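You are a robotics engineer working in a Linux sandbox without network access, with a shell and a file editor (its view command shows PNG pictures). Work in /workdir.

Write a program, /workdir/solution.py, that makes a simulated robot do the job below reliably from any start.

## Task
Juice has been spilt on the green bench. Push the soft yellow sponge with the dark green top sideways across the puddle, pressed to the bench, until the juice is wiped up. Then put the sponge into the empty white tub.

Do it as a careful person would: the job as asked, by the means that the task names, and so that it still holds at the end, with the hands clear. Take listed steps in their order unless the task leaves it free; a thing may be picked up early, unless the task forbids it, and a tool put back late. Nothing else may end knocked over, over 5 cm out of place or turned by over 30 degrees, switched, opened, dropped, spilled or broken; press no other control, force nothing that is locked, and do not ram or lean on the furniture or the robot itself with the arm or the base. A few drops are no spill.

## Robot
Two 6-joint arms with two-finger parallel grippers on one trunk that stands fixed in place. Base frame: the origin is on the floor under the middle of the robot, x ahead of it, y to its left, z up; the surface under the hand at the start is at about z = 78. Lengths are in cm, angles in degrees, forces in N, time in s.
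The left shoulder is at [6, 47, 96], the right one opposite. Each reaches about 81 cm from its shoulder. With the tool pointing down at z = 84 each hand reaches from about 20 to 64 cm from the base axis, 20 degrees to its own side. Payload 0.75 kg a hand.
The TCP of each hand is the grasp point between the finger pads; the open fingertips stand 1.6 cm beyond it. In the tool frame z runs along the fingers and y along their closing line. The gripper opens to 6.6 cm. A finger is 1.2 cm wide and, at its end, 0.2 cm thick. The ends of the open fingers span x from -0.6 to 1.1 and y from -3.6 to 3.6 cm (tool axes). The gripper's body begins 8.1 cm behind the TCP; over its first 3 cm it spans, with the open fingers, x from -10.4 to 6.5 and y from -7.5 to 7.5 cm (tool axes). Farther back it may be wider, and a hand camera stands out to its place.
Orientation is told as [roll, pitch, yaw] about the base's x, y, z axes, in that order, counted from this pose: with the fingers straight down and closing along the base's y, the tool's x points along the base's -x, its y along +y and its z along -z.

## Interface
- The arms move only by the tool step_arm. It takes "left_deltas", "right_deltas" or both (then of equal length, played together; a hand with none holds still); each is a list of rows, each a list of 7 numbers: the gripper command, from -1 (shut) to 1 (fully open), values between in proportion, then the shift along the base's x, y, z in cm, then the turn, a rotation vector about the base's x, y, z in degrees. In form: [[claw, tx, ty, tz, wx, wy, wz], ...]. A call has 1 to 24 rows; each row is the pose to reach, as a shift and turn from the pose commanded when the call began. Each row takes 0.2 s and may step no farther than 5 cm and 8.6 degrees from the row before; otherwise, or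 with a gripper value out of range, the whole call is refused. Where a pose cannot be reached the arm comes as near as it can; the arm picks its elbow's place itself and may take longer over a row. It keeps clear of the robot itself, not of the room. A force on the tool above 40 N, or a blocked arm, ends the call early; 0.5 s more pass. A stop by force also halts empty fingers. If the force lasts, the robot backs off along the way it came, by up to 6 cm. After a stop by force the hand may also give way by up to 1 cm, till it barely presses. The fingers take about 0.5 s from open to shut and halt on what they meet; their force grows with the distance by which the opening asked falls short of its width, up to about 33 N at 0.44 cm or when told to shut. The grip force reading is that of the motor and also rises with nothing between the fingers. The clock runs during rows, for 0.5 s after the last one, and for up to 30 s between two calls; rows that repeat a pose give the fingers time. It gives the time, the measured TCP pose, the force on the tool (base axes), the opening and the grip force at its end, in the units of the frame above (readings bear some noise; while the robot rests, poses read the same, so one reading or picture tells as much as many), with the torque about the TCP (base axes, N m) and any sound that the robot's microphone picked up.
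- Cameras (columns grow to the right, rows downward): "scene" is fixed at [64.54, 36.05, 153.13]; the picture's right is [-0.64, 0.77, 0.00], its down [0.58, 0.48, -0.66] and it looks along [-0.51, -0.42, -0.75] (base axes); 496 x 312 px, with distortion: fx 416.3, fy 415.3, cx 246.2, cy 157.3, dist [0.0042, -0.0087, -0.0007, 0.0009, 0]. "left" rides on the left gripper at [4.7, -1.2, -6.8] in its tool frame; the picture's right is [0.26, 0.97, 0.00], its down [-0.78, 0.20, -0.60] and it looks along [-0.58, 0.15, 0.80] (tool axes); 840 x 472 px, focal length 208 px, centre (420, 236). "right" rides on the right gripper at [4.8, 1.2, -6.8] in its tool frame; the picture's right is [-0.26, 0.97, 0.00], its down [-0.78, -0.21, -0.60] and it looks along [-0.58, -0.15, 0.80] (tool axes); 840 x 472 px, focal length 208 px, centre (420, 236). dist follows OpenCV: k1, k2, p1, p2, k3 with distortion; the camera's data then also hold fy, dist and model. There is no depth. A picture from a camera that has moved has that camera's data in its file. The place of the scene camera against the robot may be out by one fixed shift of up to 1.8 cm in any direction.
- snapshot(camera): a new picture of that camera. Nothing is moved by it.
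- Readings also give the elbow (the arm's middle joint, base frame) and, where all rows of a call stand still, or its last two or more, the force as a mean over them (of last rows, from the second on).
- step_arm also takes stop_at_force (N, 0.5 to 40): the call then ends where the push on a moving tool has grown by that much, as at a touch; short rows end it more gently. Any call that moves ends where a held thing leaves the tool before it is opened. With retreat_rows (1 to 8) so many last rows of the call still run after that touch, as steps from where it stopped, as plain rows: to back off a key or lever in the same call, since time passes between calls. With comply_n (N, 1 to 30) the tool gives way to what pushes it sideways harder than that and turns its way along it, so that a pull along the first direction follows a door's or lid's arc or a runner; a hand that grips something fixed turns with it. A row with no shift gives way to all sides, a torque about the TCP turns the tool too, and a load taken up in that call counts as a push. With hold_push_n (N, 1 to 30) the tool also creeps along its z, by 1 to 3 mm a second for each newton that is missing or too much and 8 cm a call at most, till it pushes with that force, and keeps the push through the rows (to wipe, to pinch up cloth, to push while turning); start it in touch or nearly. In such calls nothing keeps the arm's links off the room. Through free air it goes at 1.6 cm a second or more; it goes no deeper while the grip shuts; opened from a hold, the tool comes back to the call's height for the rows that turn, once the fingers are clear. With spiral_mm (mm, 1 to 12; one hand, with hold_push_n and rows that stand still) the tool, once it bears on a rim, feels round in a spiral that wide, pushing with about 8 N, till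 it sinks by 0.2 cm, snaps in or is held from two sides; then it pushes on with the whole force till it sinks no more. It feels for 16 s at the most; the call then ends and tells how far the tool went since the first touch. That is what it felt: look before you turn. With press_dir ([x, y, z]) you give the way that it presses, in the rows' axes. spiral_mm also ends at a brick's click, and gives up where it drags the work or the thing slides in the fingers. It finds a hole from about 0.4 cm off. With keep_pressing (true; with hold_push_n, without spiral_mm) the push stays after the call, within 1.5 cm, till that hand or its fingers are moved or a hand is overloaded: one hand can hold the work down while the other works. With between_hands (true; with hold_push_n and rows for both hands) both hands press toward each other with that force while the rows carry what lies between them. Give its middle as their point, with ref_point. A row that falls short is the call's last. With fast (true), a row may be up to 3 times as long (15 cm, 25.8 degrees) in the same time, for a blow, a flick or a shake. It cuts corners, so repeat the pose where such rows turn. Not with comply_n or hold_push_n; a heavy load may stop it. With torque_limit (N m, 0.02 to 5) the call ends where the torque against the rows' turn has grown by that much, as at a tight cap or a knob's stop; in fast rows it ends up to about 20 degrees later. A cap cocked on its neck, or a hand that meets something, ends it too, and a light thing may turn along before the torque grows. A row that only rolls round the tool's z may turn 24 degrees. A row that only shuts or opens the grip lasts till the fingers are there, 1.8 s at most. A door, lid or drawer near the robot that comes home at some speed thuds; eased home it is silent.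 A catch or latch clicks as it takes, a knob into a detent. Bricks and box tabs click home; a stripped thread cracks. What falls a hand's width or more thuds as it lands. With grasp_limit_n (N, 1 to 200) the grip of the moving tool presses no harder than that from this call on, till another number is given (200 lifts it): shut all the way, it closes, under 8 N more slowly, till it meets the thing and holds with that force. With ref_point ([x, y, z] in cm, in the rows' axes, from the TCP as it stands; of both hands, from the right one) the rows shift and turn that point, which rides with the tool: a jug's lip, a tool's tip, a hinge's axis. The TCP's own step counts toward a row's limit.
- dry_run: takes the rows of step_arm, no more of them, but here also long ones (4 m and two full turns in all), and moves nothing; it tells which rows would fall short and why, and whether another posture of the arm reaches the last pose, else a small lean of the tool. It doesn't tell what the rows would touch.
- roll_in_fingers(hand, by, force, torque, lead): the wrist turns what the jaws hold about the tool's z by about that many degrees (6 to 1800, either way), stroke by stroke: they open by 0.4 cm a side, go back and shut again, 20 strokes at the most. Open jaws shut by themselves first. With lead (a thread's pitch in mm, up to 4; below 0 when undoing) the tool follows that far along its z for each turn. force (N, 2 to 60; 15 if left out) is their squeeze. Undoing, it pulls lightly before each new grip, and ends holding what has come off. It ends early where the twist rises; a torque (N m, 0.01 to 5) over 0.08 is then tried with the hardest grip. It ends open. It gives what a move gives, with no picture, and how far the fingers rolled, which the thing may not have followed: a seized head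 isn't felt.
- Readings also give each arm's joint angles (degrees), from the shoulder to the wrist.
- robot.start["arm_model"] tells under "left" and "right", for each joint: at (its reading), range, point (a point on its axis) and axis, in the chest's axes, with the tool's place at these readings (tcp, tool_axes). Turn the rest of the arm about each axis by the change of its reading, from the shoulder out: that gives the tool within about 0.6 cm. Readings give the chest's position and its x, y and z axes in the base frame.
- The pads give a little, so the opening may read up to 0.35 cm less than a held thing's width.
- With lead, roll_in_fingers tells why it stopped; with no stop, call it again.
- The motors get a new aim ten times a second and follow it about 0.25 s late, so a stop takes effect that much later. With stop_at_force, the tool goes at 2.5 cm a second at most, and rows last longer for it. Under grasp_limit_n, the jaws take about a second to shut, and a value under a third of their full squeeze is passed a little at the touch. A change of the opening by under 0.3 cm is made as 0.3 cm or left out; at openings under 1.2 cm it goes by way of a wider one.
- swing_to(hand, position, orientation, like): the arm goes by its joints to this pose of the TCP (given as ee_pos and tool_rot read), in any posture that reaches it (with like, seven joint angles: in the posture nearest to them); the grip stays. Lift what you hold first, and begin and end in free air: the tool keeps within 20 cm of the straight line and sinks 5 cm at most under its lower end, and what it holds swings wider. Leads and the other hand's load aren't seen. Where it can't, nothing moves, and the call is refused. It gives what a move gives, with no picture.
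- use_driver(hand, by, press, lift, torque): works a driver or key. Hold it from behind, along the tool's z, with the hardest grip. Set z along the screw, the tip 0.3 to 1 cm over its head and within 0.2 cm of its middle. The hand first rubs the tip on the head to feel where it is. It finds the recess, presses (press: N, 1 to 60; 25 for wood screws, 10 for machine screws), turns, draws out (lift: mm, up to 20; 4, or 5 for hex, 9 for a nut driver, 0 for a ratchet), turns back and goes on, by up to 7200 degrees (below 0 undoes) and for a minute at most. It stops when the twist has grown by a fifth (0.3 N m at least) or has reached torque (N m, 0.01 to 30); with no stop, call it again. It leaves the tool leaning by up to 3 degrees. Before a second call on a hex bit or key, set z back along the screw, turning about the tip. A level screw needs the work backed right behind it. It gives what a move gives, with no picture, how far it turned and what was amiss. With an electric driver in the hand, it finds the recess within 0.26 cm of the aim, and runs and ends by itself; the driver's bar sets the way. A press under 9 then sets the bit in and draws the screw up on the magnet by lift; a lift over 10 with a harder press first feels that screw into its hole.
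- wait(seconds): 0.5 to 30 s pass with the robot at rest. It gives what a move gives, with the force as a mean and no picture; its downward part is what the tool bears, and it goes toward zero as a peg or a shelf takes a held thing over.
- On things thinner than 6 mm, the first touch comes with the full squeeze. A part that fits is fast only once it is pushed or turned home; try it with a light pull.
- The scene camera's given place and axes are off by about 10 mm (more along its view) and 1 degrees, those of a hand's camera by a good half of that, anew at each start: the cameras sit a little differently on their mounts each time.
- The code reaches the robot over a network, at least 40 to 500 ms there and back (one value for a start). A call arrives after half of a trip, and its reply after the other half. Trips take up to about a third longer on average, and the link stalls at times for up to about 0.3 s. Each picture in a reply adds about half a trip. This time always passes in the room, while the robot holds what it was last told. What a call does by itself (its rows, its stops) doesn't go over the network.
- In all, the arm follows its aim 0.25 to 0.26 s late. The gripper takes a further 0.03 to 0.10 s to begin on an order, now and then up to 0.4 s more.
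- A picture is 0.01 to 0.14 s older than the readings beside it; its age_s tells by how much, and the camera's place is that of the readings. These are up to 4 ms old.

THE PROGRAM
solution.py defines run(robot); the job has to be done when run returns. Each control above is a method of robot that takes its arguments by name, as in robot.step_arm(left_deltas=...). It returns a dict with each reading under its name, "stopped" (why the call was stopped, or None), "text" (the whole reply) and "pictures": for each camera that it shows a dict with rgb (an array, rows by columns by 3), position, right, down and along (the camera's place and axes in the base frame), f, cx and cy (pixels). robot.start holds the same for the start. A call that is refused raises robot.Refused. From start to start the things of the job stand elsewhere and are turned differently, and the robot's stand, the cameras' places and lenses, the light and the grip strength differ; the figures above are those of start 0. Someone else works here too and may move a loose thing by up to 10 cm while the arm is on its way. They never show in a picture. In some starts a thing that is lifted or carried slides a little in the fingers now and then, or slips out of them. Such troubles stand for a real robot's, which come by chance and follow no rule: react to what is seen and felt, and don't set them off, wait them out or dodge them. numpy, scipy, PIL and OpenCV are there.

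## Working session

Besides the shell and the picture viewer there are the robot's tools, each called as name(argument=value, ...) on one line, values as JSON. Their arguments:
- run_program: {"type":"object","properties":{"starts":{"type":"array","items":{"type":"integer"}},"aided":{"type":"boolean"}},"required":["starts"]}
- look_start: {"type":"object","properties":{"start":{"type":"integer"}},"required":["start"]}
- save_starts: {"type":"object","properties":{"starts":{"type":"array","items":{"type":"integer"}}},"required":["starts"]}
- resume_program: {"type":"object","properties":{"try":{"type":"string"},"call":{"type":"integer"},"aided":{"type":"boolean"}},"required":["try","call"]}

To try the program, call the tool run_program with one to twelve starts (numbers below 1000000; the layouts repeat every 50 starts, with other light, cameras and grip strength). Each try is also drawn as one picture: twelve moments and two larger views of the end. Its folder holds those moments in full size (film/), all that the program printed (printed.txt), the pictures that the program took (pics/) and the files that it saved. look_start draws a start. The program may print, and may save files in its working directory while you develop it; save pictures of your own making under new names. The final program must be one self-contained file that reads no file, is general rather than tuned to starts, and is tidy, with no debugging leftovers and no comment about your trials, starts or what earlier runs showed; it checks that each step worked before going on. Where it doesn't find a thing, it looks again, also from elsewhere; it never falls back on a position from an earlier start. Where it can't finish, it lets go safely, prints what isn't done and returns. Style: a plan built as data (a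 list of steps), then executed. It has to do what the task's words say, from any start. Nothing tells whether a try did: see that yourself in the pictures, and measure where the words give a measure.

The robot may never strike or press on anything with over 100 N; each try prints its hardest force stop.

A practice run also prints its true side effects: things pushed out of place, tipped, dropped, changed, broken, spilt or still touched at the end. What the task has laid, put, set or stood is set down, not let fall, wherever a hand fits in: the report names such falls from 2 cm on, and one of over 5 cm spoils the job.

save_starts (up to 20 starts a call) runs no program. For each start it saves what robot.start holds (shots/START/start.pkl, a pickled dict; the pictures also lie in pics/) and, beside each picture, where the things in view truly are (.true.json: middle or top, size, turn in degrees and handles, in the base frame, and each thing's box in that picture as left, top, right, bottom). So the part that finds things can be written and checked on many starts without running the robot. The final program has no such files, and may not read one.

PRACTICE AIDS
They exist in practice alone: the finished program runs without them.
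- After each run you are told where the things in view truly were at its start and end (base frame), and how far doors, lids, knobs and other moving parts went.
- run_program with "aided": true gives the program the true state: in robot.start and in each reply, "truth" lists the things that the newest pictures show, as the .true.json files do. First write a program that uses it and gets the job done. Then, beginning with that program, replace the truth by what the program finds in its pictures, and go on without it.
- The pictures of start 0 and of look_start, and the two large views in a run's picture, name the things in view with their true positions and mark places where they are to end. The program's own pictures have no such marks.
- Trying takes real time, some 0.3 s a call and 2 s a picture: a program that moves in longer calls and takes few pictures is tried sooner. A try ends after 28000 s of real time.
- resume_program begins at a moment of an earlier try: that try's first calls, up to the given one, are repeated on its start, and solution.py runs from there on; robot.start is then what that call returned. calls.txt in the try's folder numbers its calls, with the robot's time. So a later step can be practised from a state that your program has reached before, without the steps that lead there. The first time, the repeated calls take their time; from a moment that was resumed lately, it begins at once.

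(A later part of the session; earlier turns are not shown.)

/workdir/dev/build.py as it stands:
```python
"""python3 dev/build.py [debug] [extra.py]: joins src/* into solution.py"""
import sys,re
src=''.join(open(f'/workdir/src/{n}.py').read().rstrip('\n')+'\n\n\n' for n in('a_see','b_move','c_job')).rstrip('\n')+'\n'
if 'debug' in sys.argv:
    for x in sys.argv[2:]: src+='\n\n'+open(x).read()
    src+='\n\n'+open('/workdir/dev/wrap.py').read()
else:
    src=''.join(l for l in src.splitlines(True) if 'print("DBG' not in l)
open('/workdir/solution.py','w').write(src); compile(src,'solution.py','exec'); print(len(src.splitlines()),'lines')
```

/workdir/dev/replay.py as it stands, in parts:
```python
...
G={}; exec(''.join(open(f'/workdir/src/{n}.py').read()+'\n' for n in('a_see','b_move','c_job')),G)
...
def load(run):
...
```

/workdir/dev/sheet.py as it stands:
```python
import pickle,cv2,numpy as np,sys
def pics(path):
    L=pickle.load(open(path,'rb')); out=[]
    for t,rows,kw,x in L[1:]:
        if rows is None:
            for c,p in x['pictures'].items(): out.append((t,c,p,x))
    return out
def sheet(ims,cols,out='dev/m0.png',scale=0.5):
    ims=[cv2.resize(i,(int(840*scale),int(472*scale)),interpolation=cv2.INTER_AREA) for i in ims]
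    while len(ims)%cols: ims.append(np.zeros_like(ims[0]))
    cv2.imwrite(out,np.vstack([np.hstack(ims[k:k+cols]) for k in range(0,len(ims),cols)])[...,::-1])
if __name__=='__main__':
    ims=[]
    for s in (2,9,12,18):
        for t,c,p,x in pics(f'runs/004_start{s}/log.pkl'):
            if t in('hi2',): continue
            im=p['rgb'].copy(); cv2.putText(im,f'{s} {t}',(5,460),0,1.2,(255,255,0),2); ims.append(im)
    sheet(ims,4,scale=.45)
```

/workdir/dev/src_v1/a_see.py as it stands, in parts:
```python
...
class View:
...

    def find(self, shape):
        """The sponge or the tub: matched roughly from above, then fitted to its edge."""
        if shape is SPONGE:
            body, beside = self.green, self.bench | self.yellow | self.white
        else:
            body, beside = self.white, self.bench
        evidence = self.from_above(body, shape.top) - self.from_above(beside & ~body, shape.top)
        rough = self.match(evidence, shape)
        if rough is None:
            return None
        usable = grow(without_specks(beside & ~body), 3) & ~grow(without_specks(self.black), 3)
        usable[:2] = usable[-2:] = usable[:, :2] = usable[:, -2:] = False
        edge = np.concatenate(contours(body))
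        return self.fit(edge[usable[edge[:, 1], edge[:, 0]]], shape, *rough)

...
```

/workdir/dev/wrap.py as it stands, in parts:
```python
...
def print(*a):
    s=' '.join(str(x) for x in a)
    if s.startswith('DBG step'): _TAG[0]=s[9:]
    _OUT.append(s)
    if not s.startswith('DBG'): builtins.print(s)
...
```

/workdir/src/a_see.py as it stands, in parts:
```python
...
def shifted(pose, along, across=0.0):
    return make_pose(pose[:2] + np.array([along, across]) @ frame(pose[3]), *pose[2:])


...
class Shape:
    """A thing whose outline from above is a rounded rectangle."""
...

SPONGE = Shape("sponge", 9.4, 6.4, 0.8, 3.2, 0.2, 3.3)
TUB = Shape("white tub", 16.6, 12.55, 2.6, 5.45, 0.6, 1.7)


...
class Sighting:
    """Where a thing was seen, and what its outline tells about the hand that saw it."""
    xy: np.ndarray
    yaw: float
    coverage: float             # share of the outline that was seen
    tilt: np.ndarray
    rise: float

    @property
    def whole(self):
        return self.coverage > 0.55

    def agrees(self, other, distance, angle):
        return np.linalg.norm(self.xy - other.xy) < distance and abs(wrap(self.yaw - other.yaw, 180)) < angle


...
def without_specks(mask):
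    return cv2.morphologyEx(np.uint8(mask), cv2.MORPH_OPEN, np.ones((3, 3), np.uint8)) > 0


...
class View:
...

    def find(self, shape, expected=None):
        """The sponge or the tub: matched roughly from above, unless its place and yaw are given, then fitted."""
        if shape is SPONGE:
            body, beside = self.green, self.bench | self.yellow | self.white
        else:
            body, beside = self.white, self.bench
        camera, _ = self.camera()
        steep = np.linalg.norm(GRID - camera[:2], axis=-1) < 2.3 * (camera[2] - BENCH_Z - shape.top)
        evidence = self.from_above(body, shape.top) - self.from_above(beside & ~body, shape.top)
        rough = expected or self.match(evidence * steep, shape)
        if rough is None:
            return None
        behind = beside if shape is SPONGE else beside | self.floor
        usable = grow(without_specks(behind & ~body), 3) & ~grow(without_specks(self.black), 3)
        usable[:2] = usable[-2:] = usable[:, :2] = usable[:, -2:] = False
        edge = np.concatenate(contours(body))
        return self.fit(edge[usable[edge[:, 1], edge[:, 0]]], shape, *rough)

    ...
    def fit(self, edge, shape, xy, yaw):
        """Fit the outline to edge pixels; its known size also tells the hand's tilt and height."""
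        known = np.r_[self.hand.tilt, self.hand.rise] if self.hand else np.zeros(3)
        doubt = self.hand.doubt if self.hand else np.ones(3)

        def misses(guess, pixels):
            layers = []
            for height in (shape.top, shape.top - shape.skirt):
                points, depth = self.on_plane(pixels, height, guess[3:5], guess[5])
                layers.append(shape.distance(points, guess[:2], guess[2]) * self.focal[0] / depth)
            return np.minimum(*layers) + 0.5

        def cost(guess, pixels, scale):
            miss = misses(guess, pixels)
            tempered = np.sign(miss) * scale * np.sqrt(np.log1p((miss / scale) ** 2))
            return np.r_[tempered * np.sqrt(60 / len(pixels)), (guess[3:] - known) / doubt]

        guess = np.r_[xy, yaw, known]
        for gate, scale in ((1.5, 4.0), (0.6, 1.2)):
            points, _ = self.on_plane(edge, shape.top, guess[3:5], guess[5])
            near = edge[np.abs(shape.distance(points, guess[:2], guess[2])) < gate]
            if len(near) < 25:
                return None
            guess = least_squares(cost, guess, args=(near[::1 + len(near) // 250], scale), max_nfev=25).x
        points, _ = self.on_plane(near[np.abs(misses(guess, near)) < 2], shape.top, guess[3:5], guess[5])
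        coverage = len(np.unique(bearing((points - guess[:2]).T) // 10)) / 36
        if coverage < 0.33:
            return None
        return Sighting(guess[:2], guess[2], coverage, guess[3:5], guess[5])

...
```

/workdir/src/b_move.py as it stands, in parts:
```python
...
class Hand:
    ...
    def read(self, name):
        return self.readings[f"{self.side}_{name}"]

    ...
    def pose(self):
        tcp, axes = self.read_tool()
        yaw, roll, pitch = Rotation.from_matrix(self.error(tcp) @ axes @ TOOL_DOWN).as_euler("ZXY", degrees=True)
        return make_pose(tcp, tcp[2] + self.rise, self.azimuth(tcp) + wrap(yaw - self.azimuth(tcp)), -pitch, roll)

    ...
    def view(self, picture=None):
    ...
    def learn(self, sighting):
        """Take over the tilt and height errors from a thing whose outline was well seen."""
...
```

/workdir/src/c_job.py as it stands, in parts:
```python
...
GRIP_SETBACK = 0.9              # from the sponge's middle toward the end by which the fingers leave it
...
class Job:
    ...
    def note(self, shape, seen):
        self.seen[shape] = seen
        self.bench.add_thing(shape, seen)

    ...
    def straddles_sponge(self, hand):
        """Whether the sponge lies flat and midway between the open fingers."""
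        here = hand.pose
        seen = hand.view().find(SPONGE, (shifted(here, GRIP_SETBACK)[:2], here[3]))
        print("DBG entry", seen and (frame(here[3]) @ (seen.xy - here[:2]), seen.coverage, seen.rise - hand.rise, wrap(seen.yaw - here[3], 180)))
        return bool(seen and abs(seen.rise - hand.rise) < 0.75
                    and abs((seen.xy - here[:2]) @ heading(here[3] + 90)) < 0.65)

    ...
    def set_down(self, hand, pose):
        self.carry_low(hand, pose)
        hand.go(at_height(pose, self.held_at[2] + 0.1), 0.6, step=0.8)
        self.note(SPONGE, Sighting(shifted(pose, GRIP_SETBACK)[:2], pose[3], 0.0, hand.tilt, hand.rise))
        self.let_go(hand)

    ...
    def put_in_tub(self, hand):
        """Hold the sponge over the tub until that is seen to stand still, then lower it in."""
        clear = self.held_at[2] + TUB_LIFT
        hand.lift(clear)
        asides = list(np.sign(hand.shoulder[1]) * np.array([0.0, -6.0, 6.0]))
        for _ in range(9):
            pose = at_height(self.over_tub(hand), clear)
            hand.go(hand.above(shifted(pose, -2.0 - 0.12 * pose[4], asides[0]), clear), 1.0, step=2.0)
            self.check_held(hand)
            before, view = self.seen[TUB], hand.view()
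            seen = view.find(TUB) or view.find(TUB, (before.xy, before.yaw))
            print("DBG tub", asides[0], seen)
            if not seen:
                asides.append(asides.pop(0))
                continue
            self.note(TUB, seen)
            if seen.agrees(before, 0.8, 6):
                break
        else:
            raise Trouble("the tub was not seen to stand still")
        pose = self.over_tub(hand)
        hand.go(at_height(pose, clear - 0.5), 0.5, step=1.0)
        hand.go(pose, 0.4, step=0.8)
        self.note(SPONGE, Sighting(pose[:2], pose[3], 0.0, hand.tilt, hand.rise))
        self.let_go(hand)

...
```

```bash
cd /workdir; ls runs/015_start53 runs/015_start53/pics | head -120; grep -v '^ ' runs/015_start53/printed.txt | cut -c1-200 | tail -70; cat dev/pics.py; cat dev/replay.py; cat dev/wrap.py
```

```text
runs/015_start53:
calls.txt
film
film.png
log.pkl
pics
printed.txt
solution.py
trace.txt

runs/015_start53/pics:
000_left.json
000_left.png
000_right.json
000_right.png
000_scene.json
000_scene.png
001_right.json
001_right.png
003_right.json
003_right.png
005_left.json
005_left.png
008_left.json
008_left.png
011_right.json
011_right.png
014_right.json
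014_right.png
015_right.json
015_right.png
017_right.json
017_right.png
019_right.json
019_right.png
022_right.json
022_right.png
030_right.json
030_right.png
037_left.json
037_left.png
040_right.json
040_right.png
043_left.json
043_left.png
046_left.json
046_left.png
049_left.json
049_left.png
055_left.json
055_left.png
066_right.json
066_right.png
070_right.json
070_right.png
071_left.json
071_left.png
075_left.json
075_left.png
076_left.json
076_left.png
078_left.json
078_left.png
081_left.json
081_left.png
084_left.json
084_left.png
092_left.json
092_left.png
109_left.json
109_left.png
113_left.json
113_left.png
114_left.json
114_left.png
116_left.json
116_left.png
117_left.json
117_left.png
118_scene.json
118_scene.png
119_right.json
119_right.png
121_left.json
121_left.png
123_left.json
123_left.png
125_left.json
125_left.png
128_left.json
128_left.png
130_left.json
130_left.png
131_left.json
131_left.png
132_right.json
132_right.png
135_left.json
135_left.png
136_left.json
136_left.png
139_left.json
139_left.png
140_left.json
140_left.png
141_scene.json
141_scene.png
142_right.json
142_right.png
144_left.json
144_left.png
146_left.json
146_left.png
148_left.json
148_left.png
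151_left.json
151_left.png
153_left.json
153_left.png
154_left.json
FAULT slip_tub
Could not put the sponge into the tub: the sponge is not in the left hand.
Could not find the sponge again: the sponge was not found.
Could not find the sponge again: the sponge was not found.
Could not find the sponge again: the sponge was not found.
Could not find the sponge again: the sponge was not found.
Could not find the sponge again: the sponge was not found.
Could not find the sponge again: the sponge was not found.
Could not find the sponge again: the sponge was not found.
Could not find the sponge again: the sponge was not found.
Could not find the sponge again: the sponge was not found.
Could not find the sponge again: the sponge was not found.
Giving up. Not done: find the sponge again; take the sponge up; put the sponge into the tub; check that the sponge is in the tub; withdraw.
import sys,pickle,cv2,numpy as np
sys.path.insert(0,'/workdir/dev')
from sheet import sheet
def snaps(run):
    out={}
    for t,k,n,x in pickle.load(open(f'/workdir/runs/{run}/log.pkl','rb'))[1:]:
        if k is None:
            for c,p in x['pictures'].items(): out[n]=cv2.imdecode(p['rgb'],1)
    return out
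if __name__=='__main__':
    # pics.py cols scale run:n,n,... run:...
    ims=[]
    for a in sys.argv[3:]:
        run,ns=a.split(':'); S=snaps(run)
        for n in (S if ns=='all' else ns.split(',')):
            if str(n).startswith('f'):
                import glob; im=cv2.imread(glob.glob(f'/workdir/runs/{run}/film/{int(n[1:]):02d}_*')[0])[...,::-1].copy()
            else: im=S[int(n)].copy()
            cv2.putText(im,f'{run} {n}',(5,im.shape[0]-10),0,1.0,(255,255,0),2); ims.append(im)
    sheet(ims,int(sys.argv[1]),scale=float(sys.argv[2]))
# replays the pictures of a run through the current perception: python3 dev/replay.py run [side]
import sys,pickle,numpy as np,cv2
np.set_printoptions(suppress=True,linewidth=200,precision=2)
G={}; exec(''.join(open(f'/workdir/src/{n}.py').read()+'\n' for n in('a_see','b_move','c_job')),G)
class R: pass
def load(run):
    L=pickle.load(open(f'/workdir/runs/{run}/log.pkl','rb')); r=R(); r.start=L[0][3]; rd=dict(r.start); H={s:G['Hand'](r,s,rd) for s in('left','right')}
    for tag,k,n,x in L[1:]:
        if k is not None:
            rd.update(x)
            for s in H:
                if s+'_deltas' in k: H[s].opening=round((k[s+'_deltas'][-1][0]+1)*3.3,3)
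            continue
        for c,p in x['pictures'].items():
            yield tag,n,c,H.get(c),dict(p,rgb=cv2.imdecode(p['rgb'],1)),{t['name']:t for t in x.get('truth') or []}
if __name__=='__main__':
    for tag,n,c,h,p,T in load(sys.argv[1]):
        if h is None or (len(sys.argv)>2 and c!=sys.argv[2]): continue
        v=h.view(p)
        for sh,name in((G['SPONGE'],'sponge'),(G['TUB'],'spare tub')):
            s=v.find(sh)
            if s: 
                near=np.linalg.norm(s.xy-v.tcp[:2])<8
                print(n,c[0],name[:6],'tcp',v.tcp,'err',s.xy-T[name]['centre'][:2] if name in T else s.xy,'yaw %.0f cov %.2f'%(s.yaw,s.coverage),'tilt',s.tilt,'rise %.2f'%s.rise,'mount',h.mount)
                if near and h.opening==6.6: h.learn(s)
import pickle, builtins, traceback
np.set_printoptions(suppress=True, linewidth=220, precision=2)
_run, _LOG, _OUT, _TAG = run, [], [], ['start']
def print(*a):
    s=' '.join(str(x) for x in a)
    if s.startswith('DBG step'): _TAG[0]=s[9:]
    _OUT.append(s)
    if not s.startswith('DBG'): builtins.print(s)
class _Proxy:
    def __init__(s, r): s.r=r; s.start=r.start; s.Refused=r.Refused; s.n=0
    def _truth(s,x):
        for t in x.get('truth') or []:
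            if t['name']=='sponge': _OUT.append('      true sponge %s top %s corners %s'%(t['centre'],t.get('top_z'),t.get('corners')))
            if t['name']=='spare tub': _OUT.append('      true tub %s yaw %s'%(t['centre'],t.get('yaw')))
    def snapshot(s, camera):
        x=s.r.snapshot(camera=camera); s.n+=1
        y=dict(x); y['pictures']={c:dict(p,rgb=cv2.imencode('.png',p['rgb'])[1]) for c,p in x['pictures'].items()}
        _LOG.append((_TAG[0],None,s.n,y)); _OUT.append('  #%d snap %s'%(s.n,camera)); s._truth(x); return x
    def wait(s, seconds):
        x=s.r.wait(seconds=seconds); s.n+=1; _LOG.append((_TAG[0],{},s.n,x)); _OUT.append('  #%d wait'%s.n); return x
    def step_arm(s, **k):
        x=s.r.step_arm(**k); s.n+=1; _LOG.append((_TAG[0],k,s.n,x)); h='left' if 'left_deltas' in k else 'right'; rows=k[h+'_deltas']
        t=[l for l in x['text'].split('\n') if 'reach' in l or 'sound' in l or 'heard' in l]
        _OUT.append('  #%d t%.1f %s n%d d%s -> %s rot %s F %s w %.2f g %.1f %s %s %s'%(s.n,x['clock'],h[0],len(rows),np.array(rows[-1][1:4]),x[h+'_ee_pos'],x[h+'_tool_rot'],x[h+'_force'],x[h+'_grip_width'],x[h+'_gripper_force'],'P' if 'hold_push_n' in k else '',x['stopped'] or '',' '.join(t)[:200]))
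        s._truth(x); return x
def run(robot):
    _LOG.append(('start',None,0,robot.start)); p=_Proxy(robot); p._truth(robot.start)
    try: _run(p)
    except Exception: print(traceback.format_exc())
    finally:
        pickle.dump(_LOG,open('log.pkl','wb')); open('trace.txt','w').write('\n'.join(_OUT)+'\n')
```

```bash
cd /workdir; python3 dev/pics.py 2 0.8 015_start53:109,114,116,117,121,128,130,118; grep -n -A3 '#10[5-9]\|#11[0-2]' runs/015_start53/trace.txt | cut -c1-260 | head -50
```

```text
371:  #105 t129.4 l n7 d[13.88 13.67  0.24] -> [51.17, 15.46, 97.53] rot [-0.3, -5.4, -35.3] F [-23.7, 15.3, -9.0] w 6.55 g 0.0   
372-      true sponge [26.5, 4.5, 79.6] top 81.2 corners [[21.6, 6.9, 80.9], [26.1, -0.8, 80.9], [31.3, 2.1, 80.9], [26.8, 9.9, 80.9]]
373-      true tub [35.2, 18.0, 80.7] yaw 163.0
374:  #106 snap left
375-      true sponge [26.5, 4.5, 79.6] top 81.2 corners [[21.6, 6.9, 80.9], [26.1, -0.8, 80.9], [31.3, 2.1, 80.9], [26.8, 9.9, 80.9]]
376-      true tub [35.2, 18.0, 80.7] yaw 163.0
377-DBG sight sponge None
378:  #107 t131.6 l n7 d[-6.86 17.52  0.96] -> [44.45, 33.02, 97.9] rot [-0.5, 0.1, -20.0] F [16.1, -7.1, 2.7] w 6.55 g 0.0   
379-      true sponge [26.5, 4.5, 79.6] top 81.2 corners [[21.6, 6.9, 80.9], [26.1, -0.8, 80.9], [31.3, 2.1, 80.9], [26.8, 9.9, 80.9]]
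380-      true tub [35.2, 18.0, 80.7] yaw 163.0
381:  #108 snap left
382-      true sponge [26.5, 4.5, 79.6] top 81.2 corners [[21.6, 6.9, 80.9], [26.1, -0.8, 80.9], [31.3, 2.1, 80.9], [26.8, 9.9, 80.9]]
383-      true tub [35.2, 18.0, 80.7] yaw 163.0
384-DBG sight sponge None
385:  #109 t134.6 l n11 d[  1.16 -30.39  -1.21] -> [45.61, 2.97, 97.19] rot [-0.7, -14.9, -47.6] F [-20.1, 22.7, -7.6] w 6.55 g 0.2   
386-      true sponge [26.5, 4.5, 79.6] top 81.2 corners [[21.6, 6.9, 80.9], [26.1, -0.8, 80.9], [31.3, 2.1, 80.9], [26.8, 9.9, 80.9]]
387-      true tub [35.2, 18.0, 80.7] yaw 163.0
388:  #110 snap left
389-      true sponge [26.5, 4.5, 79.6] top 81.2 corners [[21.6, 6.9, 80.9], [26.1, -0.8, 80.9], [31.3, 2.1, 80.9], [26.8, 9.9, 80.9]]
390-      true tub [35.2, 18.0, 80.7] yaw 163.0
391-DBG sight sponge None
--
394:  #111 snap left
395-      true sponge [26.5, 4.5, 79.6] top 81.2 corners [[21.6, 6.9, 80.9], [26.1, -0.8, 80.9], [31.3, 2.1, 80.9], [26.8, 9.9, 80.9]]
396-      true tub [35.2, 18.0, 80.7] yaw 163.0
397-DBG watch left Sighting(xy=array([ 67.21, -12.84]), yaw=np.float64(103.94752222851494), coverage=0.3611111111111111, tilt=array([ 0.68, -1.17]), rise=np.float64(0.3489796001267427))
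398:  #112 snap right
399-      true sponge [26.5, 4.5, 79.6] top 81.2 corners [[21.6, 6.9, 80.9], [26.1, -0.8, 80.9], [31.3, 2.1, 80.9], [26.8, 9.9, 80.9]]
400-      true tub [35.2, 18.0, 80.7] yaw 163.0
401-DBG watch right Sighting(xy=array([ 63.63, -19.45]), yaw=np.float64(107.1324388135175), coverage=0.3611111111111111, tilt=array([-3.84,  2.27]), rise=np.float64(-0.0783391867415791))Traceback (most recent call last):
  File "/workdir/dev/pics.py", line 18, in <module>
    else: im=S[int(n)].copy()
             ~^^^^^^^^
KeyError: 109
```

View /workdir/dev/m0.png

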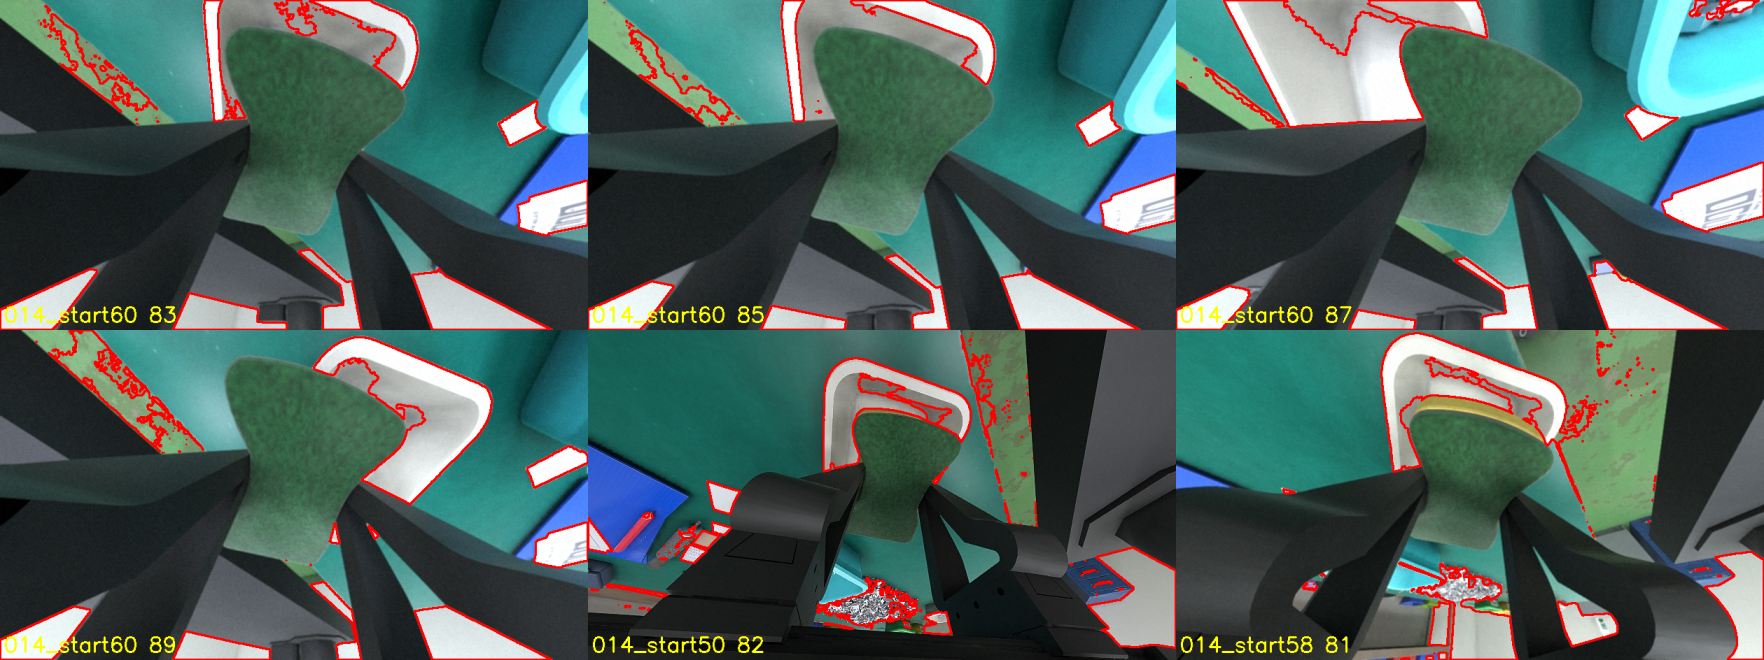

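```bash
cd /workdir; grep -n 'snap\|DBG\|Could' runs/015_start53/trace.txt | sed -n '60,110p' | cut -c1-200
```

```text
233:  #65 snap left
236:DBG sight sponge Sighting(xy=array([30.09, -2.87]), yaw=np.float64(105.05679098585695), coverage=1.0, tilt=array([ 0.13, -1.3 ]), rise=np.float64(-0.2287635578321326))
237:DBG step take the sponge up
241:  #67 snap left
244:DBG sight sponge Sighting(xy=array([30.04, -2.47]), yaw=np.float64(105.1886441024028), coverage=1.0, tilt=array([ 0.51, -0.33]), rise=np.float64(0.018522887326530003))
251:  #70 snap left
254:DBG sight sponge Sighting(xy=array([30.02, -2.48]), yaw=np.float64(105.13494324221888), coverage=1.0, tilt=array([ 0.19, -0.31]), rise=np.float64(0.01135604078965797))
273:  #77 snap left
276:DBG entry (array([ 1.01, -0.12]), 0.9166666666666666, np.float64(-0.0018930693258039574), np.float64(-1.5790170606451568))
280:DBG held_at [ 30.66  -1.24  80.87 -74.92   2.26  -0.35] [ 0.19 -0.31] 0.01135604078965797
290:DBG step put the sponge into the tub
312:Could not put the sponge into the tub: the sponge is not in the left hand.
319:DBG step choose the hand for the tub
320:  #91 snap left
323:DBG watch left Sighting(xy=array([35.61, 17.91]), yaw=np.float64(162.08337677468296), coverage=0.8333333333333334, tilt=array([0.53, 0.1 ]), rise=np.float64(0.25981800001344907))
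324:DBG step clear the other hand
328:DBG step look into the tub
332:  #94 snap left
335:DBG sight white tub Sighting(xy=array([35.63, 17.6 ]), yaw=np.float64(162.1618954500571), coverage=0.9166666666666666, tilt=array([ 0.46, -0.58]), rise=np.float64(0.3877782436673082))
336:  #95 snap left
339:DBG in tub 0.0 0.0
340:DBG step find the sponge again
344:  #97 snap left
347:DBG sight sponge None
348:  #98 snap left
351:  #99 snap scene
354:  #100 snap right
360:  #102 snap left
363:DBG sight sponge None
367:  #104 snap left
370:DBG sight sponge None
374:  #106 snap left
377:DBG sight sponge None
381:  #108 snap left
384:DBG sight sponge None
388:  #110 snap left
391:DBG sight sponge None
392:Could not find the sponge again: the sponge was not found.
393:DBG step choose the hand for the tub
394:  #111 snap left
397:DBG watch left Sighting(xy=array([ 67.21, -12.84]), yaw=np.float64(103.94752222851494), coverage=0.3611111111111111, tilt=array([ 0.68, -1.17]), rise=np.float64(0.3489796001267427))
398:  #112 snap right
401:DBG watch right Sighting(xy=array([ 63.63, -19.45]), yaw=np.float64(107.1324388135175), coverage=0.3611111111111111, tilt=array([-3.84,  2.27]), rise=np.float64(-0.0783391867415791))
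402:DBG step clear the other hand
406:DBG step look into the tub
410:  #115 snap left
413:DBG sight white tub Sighting(xy=array([35.67, 17.69]), yaw=np.float64(162.20597072948033), coverage=0.9444444444444444, tilt=array([ 0.79, -0.68]), rise=np.float64(0.3894333548014316))
414:  #116 snap left
417:DBG in tub 0.0 0.0
418:DBG step find the sponge again
422:  #118 snap left
```

```bash
cd /workdir; python3 dev/pics.py 2 0.9 015_start53:94,97,102,108,100,99; sed -n 288,318p runs/015_start53/trace.txt | cut -c1-220
```

```text
      true sponge [30.7, -1.6, 81.6] top 83.5 corners [[26.6, 1.7, 80.5], [28.9, -6.7, 82.8], [34.8, -5.2, 82.8], [32.7, 3.2, 80.6]]
      true tub [35.2, 18.0, 80.7] yaw 163.0
DBG step put the sponge into the tub
  #82 t106.3 l n3 d[ 0.13 -0.23  5.61] -> [30.61, -1.12, 88.19] rot [-0.7, -0.9, -75.0] F [-1.6, 3.4, -8.6] w 3.98 g 6.5   
      true sponge [30.7, -1.8, 86.7] top 88.5 corners [[26.6, 1.5, 85.5], [29.0, -6.9, 87.8], [34.8, -5.4, 87.8], [32.7, 3.0, 85.6]]
      true tub [35.2, 18.0, 80.7] yaw 163.0
  #83 t108.3 l n7 d[ 2.16 12.35 -0.5 ] -> [32.73, 10.69, 89.0] rot [0.9, -0.6, -39.7] F [10.6, -15.6, -0.5] w 3.98 g 6.0   
      true sponge [33.3, 10.2, 87.5] top 89.4 corners [[28.1, 10.5, 86.3], [34.8, 5.0, 88.5], [38.7, 9.9, 86.2], [32.2, 15.3, 86.6]]
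      true tub [35.2, 18.0, 80.7] yaw 163.0
  #84 t109.5 l n2 d[0 0 0] -> [32.71, 10.8, 89.02] rot [0.9, -0.8, -39.5] F [9.3, -13.2, -1.6] w 6.55 g 0.0   
      true sponge [26.5, 4.5, 79.6] top 81.2 corners [[21.6, 6.9, 80.9], [26.1, -0.8, 80.9], [31.3, 2.1, 80.9], [26.8, 9.9, 80.9]]
      true tub [35.2, 18.0, 80.7] yaw 163.0
  #85 t110.5 l n2 d[0 0 0] -> [32.71, 10.81, 89.03] rot [0.9, -0.8, -39.4] F [7.9, -12.1, -2.5] w 6.55 g 0.0   
      true sponge [26.5, 4.5, 79.6] top 81.2 corners [[21.6, 6.9, 80.9], [26.1, -0.8, 80.9], [31.3, 2.1, 80.9], [26.8, 9.9, 80.9]]
      true tub [35.2, 18.0, 80.7] yaw 163.0
  #86 t111.6 l n2 d[0 0 0] -> [32.76, 10.85, 89.04] rot [0.7, -0.8, -39.5] F [4.2, -7.4, -4.1] w 3.78 g 0.1   
      true sponge [26.5, 4.5, 79.6] top 81.2 corners [[21.6, 6.9, 80.9], [26.1, -0.8, 80.9], [31.3, 2.1, 80.9], [26.8, 9.9, 80.9]]
      true tub [35.2, 18.0, 80.7] yaw 163.0
  #87 t112.6 l n2 d[0 0 0] -> [32.79, 10.84, 89.07] rot [0.7, -0.8, -39.5] F [4.3, -6.4, -4.1] w 3.78 g 0.1   
      true sponge [26.5, 4.5, 79.6] top 81.2 corners [[21.6, 6.9, 80.9], [26.1, -0.8, 80.9], [31.3, 2.1, 80.9], [26.8, 9.9, 80.9]]
      true tub [35.2, 18.0, 80.7] yaw 163.0
  #88 t114.0 l n4 d[ 0.96  7.37 -0.75] -> [33.69, 18.05, 88.52] rot [-0.1, -0.2, -17.7] F [11.1, -13.0, -1.7] w 3.78 g 0.0   
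      true sponge [26.5, 4.5, 79.6] top 81.2 corners [[21.6, 6.9, 80.9], [26.1, -0.8, 80.9], [31.3, 2.1, 80.9], [26.8, 9.9, 80.9]]
      true tub [35.2, 18.0, 80.7] yaw 163.0
Could not put the sponge into the tub: the sponge is not in the left hand.
  #89 t116.6 l n3 d[0. 0. 0.] -> [33.67, 18.08, 88.52] rot [-0.2, -0.1, -17.6] F [-2.1, 4.2, -0.6] w 6.55 g 0.0   
      true sponge [26.5, 4.5, 79.6] top 81.2 corners [[21.6, 6.9, 80.9], [26.1, -0.8, 80.9], [31.3, 2.1, 80.9], [26.8, 9.9, 80.9]]
      true tub [35.2, 18.0, 80.7] yaw 163.0
  #90 t117.4 l n1 d[ 0. -0. -0.] -> [33.67, 18.07, 88.52] rot [-0.2, -0.2, -17.6] F [-2.4, 3.9, -1.4] w 6.55 g 0.1   
      true sponge [26.5, 4.5, 79.6] top 81.2 corners [[21.6, 6.9, 80.9], [26.1, -0.8, 80.9], [31.3, 2.1, 80.9], [26.8, 9.9, 80.9]]
      true tub [35.2, 18.0, 80.7] yaw 163.0
```

View /workdir/dev/m0.png

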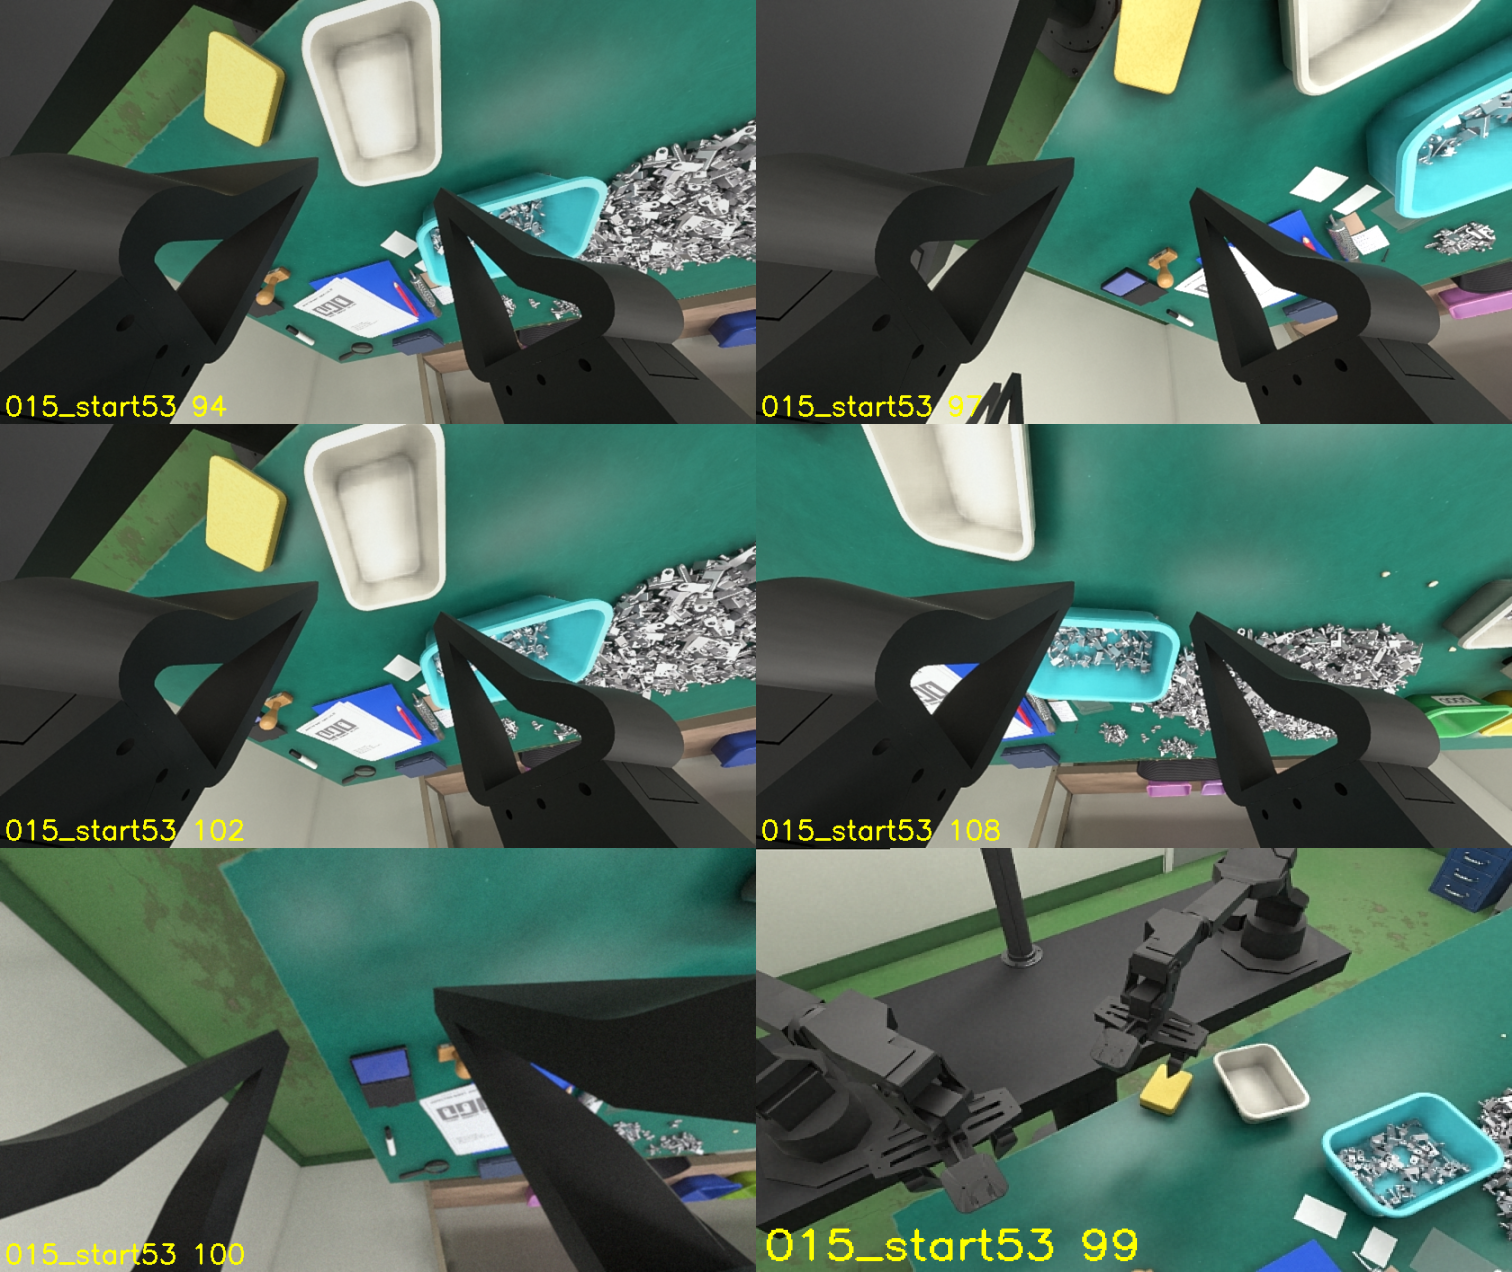

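```bash
cd /workdir; cp -r src dev/keep/src_v3; python3 - <<'E'
import re
p='/workdir/src/a_see.py'; s=open(p).read()
def rep(a,b):
    global s
    assert s.count(a)==1,(a,s.count(a)); s=s.replace(a,b)
rep('''SPONGE = Shape("sponge", 9.4, 6.4, 0.8, 3.2, 0.2, 3.3)
''','''SPONGE = Shape("sponge", 9.4, 6.4, 0.8, 3.2, 0.2, 3.3)
UPTURNED = Shape("upturned sponge", 9.4, 6.4, 0.8, 3.2, 2.3, 3.3)
''')
rep('''    """Where a thing was seen, and what its outline tells about the hand that saw it."""
    xy: np.ndarray
''','''    """Where a thing was seen, and what its outline tells about the hand that saw it."""
    shape: Shape
    xy: np.ndarray
''')
rep('''    def find(self, shape, expected=None):
        """The sponge or the tub: matched roughly from above, unless its place and yaw are given, then fitted."""
        if shape is SPONGE:
            body, beside = self.green, self.bench | self.yellow | self.white
        else:
            body, beside = self.white, self.bench
''','''    def find(self, shape):
        """The tub, or the sponge whichever side up."""
        return self.outline(shape) or (self.outline(UPTURNED) if shape is SPONGE else None)

    def outline(self, shape, expected=None):
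        """A shape is matched roughly from above, unless its place and yaw are given, and then fitted."""
        body, beside = {SPONGE: (self.green, self.bench | self.yellow | self.white),
                        UPTURNED: (without_specks(self.yellow), self.bench | self.green | self.white),
                        TUB: (self.white, self.bench)}[shape]
''')
rep('return Sighting(guess[:2], guess[2], coverage','return Sighting(shape, guess[:2], guess[2], coverage')
open(p,'w').write(s)
p='/workdir/src/c_job.py'; s=open(p).read()
rep('seen = hand.view().find(SPONGE, (shifted(here, GRIP_SETBACK)[:2], here[3]))','seen = hand.view().outline(self.seen[SPONGE].shape, (shifted(here, GRIP_SETBACK)[:2], here[3]))')
rep('self.note(SPONGE, Sighting(shifted(pose','self.note(SPONGE, Sighting(SPONGE, shifted(pose')
rep('self.note(SPONGE, Sighting(pose[:2]','self.note(SPONGE, Sighting(SPONGE, pose[:2]')
rep('view.find(TUB) or view.find(TUB, (before.xy, before.yaw))','view.outline(TUB) or view.outline(TUB, (before.xy, before.yaw))')
open(p,'w').write(s)
E
cat > dev/upt.py <<'E'
import sys; sys.path.insert(0,'/workdir/dev')
from replay import *
for run in sys.argv[1:]:
    cnt=0
    for tag,n,c,h,p,T in load(run):
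        v=h.view(p) if h else G['View'](p)
        g=v.outline(G['SPONGE']); s=v.outline(G['UPTURNED']); cnt+=1
        if g and h and np.linalg.norm(g.xy-v.tcp[:2])<8 and h.opening==6.6: h.learn(g)
        if s: print(run,n,c,tag[:20],'green' if g else '-', s.xy,'true',T['sponge']['centre'] if 'sponge' in T else None,'yaw %.0f cov %.2f'%(s.yaw,s.coverage),s.tilt,'%.2f'%s.rise, flush=True)
        if cnt>70: break
E
python3 dev/upt.py 015_start53; ls runs | grep '^01[234]' | xargs -P 8 -n 2 python3 dev/upt.py
```

```text
015_start53 91 left choose the hand for  - [26.78  4.86] true [26.5, 4.5, 79.6] yaw 118 cov 0.36 [ 1.5 -0.3] 0.15
015_start53 94 left look into the tub - [26.83  4.65] true [26.5, 4.5, 79.6] yaw 119 cov 0.75 [ 1.06 -0.7 ] -0.06
015_start53 95 left look into the tub - [26.93  4.62] true [26.5, 4.5, 79.6] yaw 119 cov 0.75 [ 1.11 -0.93] -0.10
015_start53 97 left find the sponge agai - [26.98  3.73] true [26.5, 4.5, 79.6] yaw 118 cov 0.61 [ 0.39 -1.55] -0.37
015_start53 98 left find the sponge agai - [26.96  3.75] true [26.5, 4.5, 79.6] yaw 118 cov 0.61 [ 0.36 -1.49] -0.37
015_start53 99 scene find the sponge agai - [24.51  5.14] true [26.5, 4.5, 79.6] yaw 118 cov 0.75 [0. 0.] 0.00
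015_start53 102 left find the sponge agai - [26.81  4.61] true [26.5, 4.5, 79.6] yaw 119 cov 0.78 [ 0.95 -0.71] -0.12
015_start53 104 left find the sponge agai - [27.18  4.21] true [26.5, 4.5, 79.6] yaw 118 cov 0.39 [ 0.71 -1.11] -0.15
015_start53 115 left look into the tub - [26.83  4.61] true [26.5, 4.5, 79.6] yaw 119 cov 0.78 [ 0.98 -0.99] -0.09
015_start53 116 left look into the tub - [26.91  4.61] true [26.5, 4.5, 79.6] yaw 118 cov 0.75 [ 1.15 -1.06] -0.07
015_start53 118 left find the sponge agai - [26.96  3.7 ] true [26.5, 4.5, 79.6] yaw 119 cov 0.61 [ 0.37 -1.63] -0.33
015_start53 119 left find the sponge agai - [26.93  3.73] true [26.5, 4.5, 79.6] yaw 119 cov 0.61 [ 0.32 -1.6 ] -0.35
015_start53 120 scene find the sponge agai - [24.52  5.14] true [26.5, 4.5, 79.6] yaw 118 cov 0.78 [0. 0.] 0.00
015_start53 123 left find the sponge agai - [26.85  4.66] true [26.5, 4.5, 79.6] yaw 119 cov 0.78 [ 1.14 -0.75] -0.04
015_start53 125 left find the sponge agai - [27.15  4.24] true [26.5, 4.5, 79.6] yaw 118 cov 0.39 [ 0.68 -1.  ] -0.10
015_start53 136 left look into the tub - [26.88  4.62] true [26.5, 4.5, 79.6] yaw 119 cov 0.75 [ 1.05 -0.95] -0.06
015_start53 137 left look into the tub - [26.87  4.58] true [26.5, 4.5, 79.6] yaw 119 cov 0.75 [ 0.96 -0.98] -0.10
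015_start53 139 left find the sponge agai - [26.93  3.75] true [26.5, 4.5, 79.6] yaw 119 cov 0.61 [ 0.33 -1.53] -0.39
015_start53 140 left find the sponge agai - [26.93  3.74] true [26.5, 4.5, 79.6] yaw 119 cov 0.61 [ 0.32 -1.62] -0.38
015_start53 141 scene find the sponge agai - [24.54  5.15] true [26.5, 4.5, 79.6] yaw 118 cov 0.78 [0. 0.] 0.00
015_start53 144 left find the sponge agai - [26.91  4.56] true [26.5, 4.5, 79.6] yaw 119 cov 0.75 [ 1.01 -1.06] -0.07
015_start53 146 left find the sponge agai - [27.1   4.21] true [26.5, 4.5, 79.6] yaw 118 cov 0.42 [ 0.61 -0.95] -0.11
015_start53 159 left look into the tub - [26.84  4.61] true [26.5, 4.5, 79.6] yaw 119 cov 0.75 [ 1.02 -0.85] -0.09
015_start53 160 left look into the tub - [26.87  4.6 ] true [26.5, 4.5, 79.6] yaw 118 cov 0.78 [ 1.05 -0.93] -0.08
015_start53 162 left find the sponge agai - [26.93  3.71] true [26.5, 4.5, 79.6] yaw 119 cov 0.61 [ 0.31 -1.53] -0.39
015_start53 163 left find the sponge agai - [26.95  3.73] true [26.5, 4.5, 79.6] yaw 118 cov 0.61 [ 0.31 -1.54] -0.37
012_start12 37 left wipe the juice up green [ 67.31 -18.62] true [56.9, -13.1, 79.7] yaw 21 cov 0.44 [  9.16 -15.46] -0.97
014_start58 36 left wipe the juice up - [ 58.77 -19.53] true [57.5, -14.5, 79.7] yaw 21 cov 0.39 [-3.12 -4.86] -1.17
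014_start58 41 left wipe the juice up green [ 58.24 -16.24] true [55.3, -10.3, 79.6] yaw 25 cov 0.42 [-2.24 -7.27] -0.96
012_start12 41 left wipe the juice up green [ 66.88 -15.72] true [55.0, -8.5, 79.6] yaw 39 cov 0.36 [  9.43 -17.78] -0.53
014_start58 46 left see which hand is to green [48.01 -8.16] true [47.3, -5.7, 82.4] yaw 44 cov 0.56 [-1.67 -2.92] -0.26
013_start62 39 left wipe the juice up green [ 67.38 -20.38] true [57.3, -13.7, 79.8] yaw 23 cov 0.44 [  6.87 -14.58] -1.29
013_start62 43 left wipe the juice up green [ 66.02 -14.59] true [55.9, -9.2, 79.6] yaw 29 cov 0.36 [  8.05 -16.23] -1.16
013_start62 47 left see which hand is to green [ 56.82 -11.58] true [50.3, -8.3, 82.6] yaw 48 cov 0.44 [ 6.37 -9.63] -0.10
012_start14 38 left wipe the juice up - [ 71.09 -33.44] true [53.1, -13.5, 79.6] yaw 32 cov 0.47 [  5.74 -18.07] -0.43
013_start13 42 left wipe the juice up - [ 67.68 -16.89] true [49.8, -4.1, 79.6] yaw 33 cov 0.36 [ 10.26 -20.3 ] -0.98
013_start2 46 left see which hand is to - [ 65.31 -31.99] true [42.2, 3.1, 82.9] yaw 25 cov 0.36 [ -6.83 -22.67] -0.59
014_start61 7 left find the tub green [ 42.89 -30.56] true [40.3, -33.1, 79.6] yaw 25 cov 0.64 [-0.72 -4.53] -1.54
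014_start61 44 left see which hand is to - [ 61.38 -23.12] true [41.2, -5.9, 82.6] yaw 41 cov 0.39 [ 10.39 -21.64] -1.52
014_start67 45 left see which hand is to green [ 60.22 -25.37] true [41.9, -1.3, 82.3] yaw 36 cov 0.36 [  3.   -23.98] -1.16
```

```bash
cd /workdir; python3 dev/build.py debug dev/x_faults.py; python3 dev/fake.py 13 2>&1 | tail -5
```

```text
1143 lines
FAULT slip_tub
The juice is wiped up and the sponge is in the tub.
13 101.10000000000002 [ 34.86  19.28 -69.  ] [ 34.3  19.5 -69. ]
```

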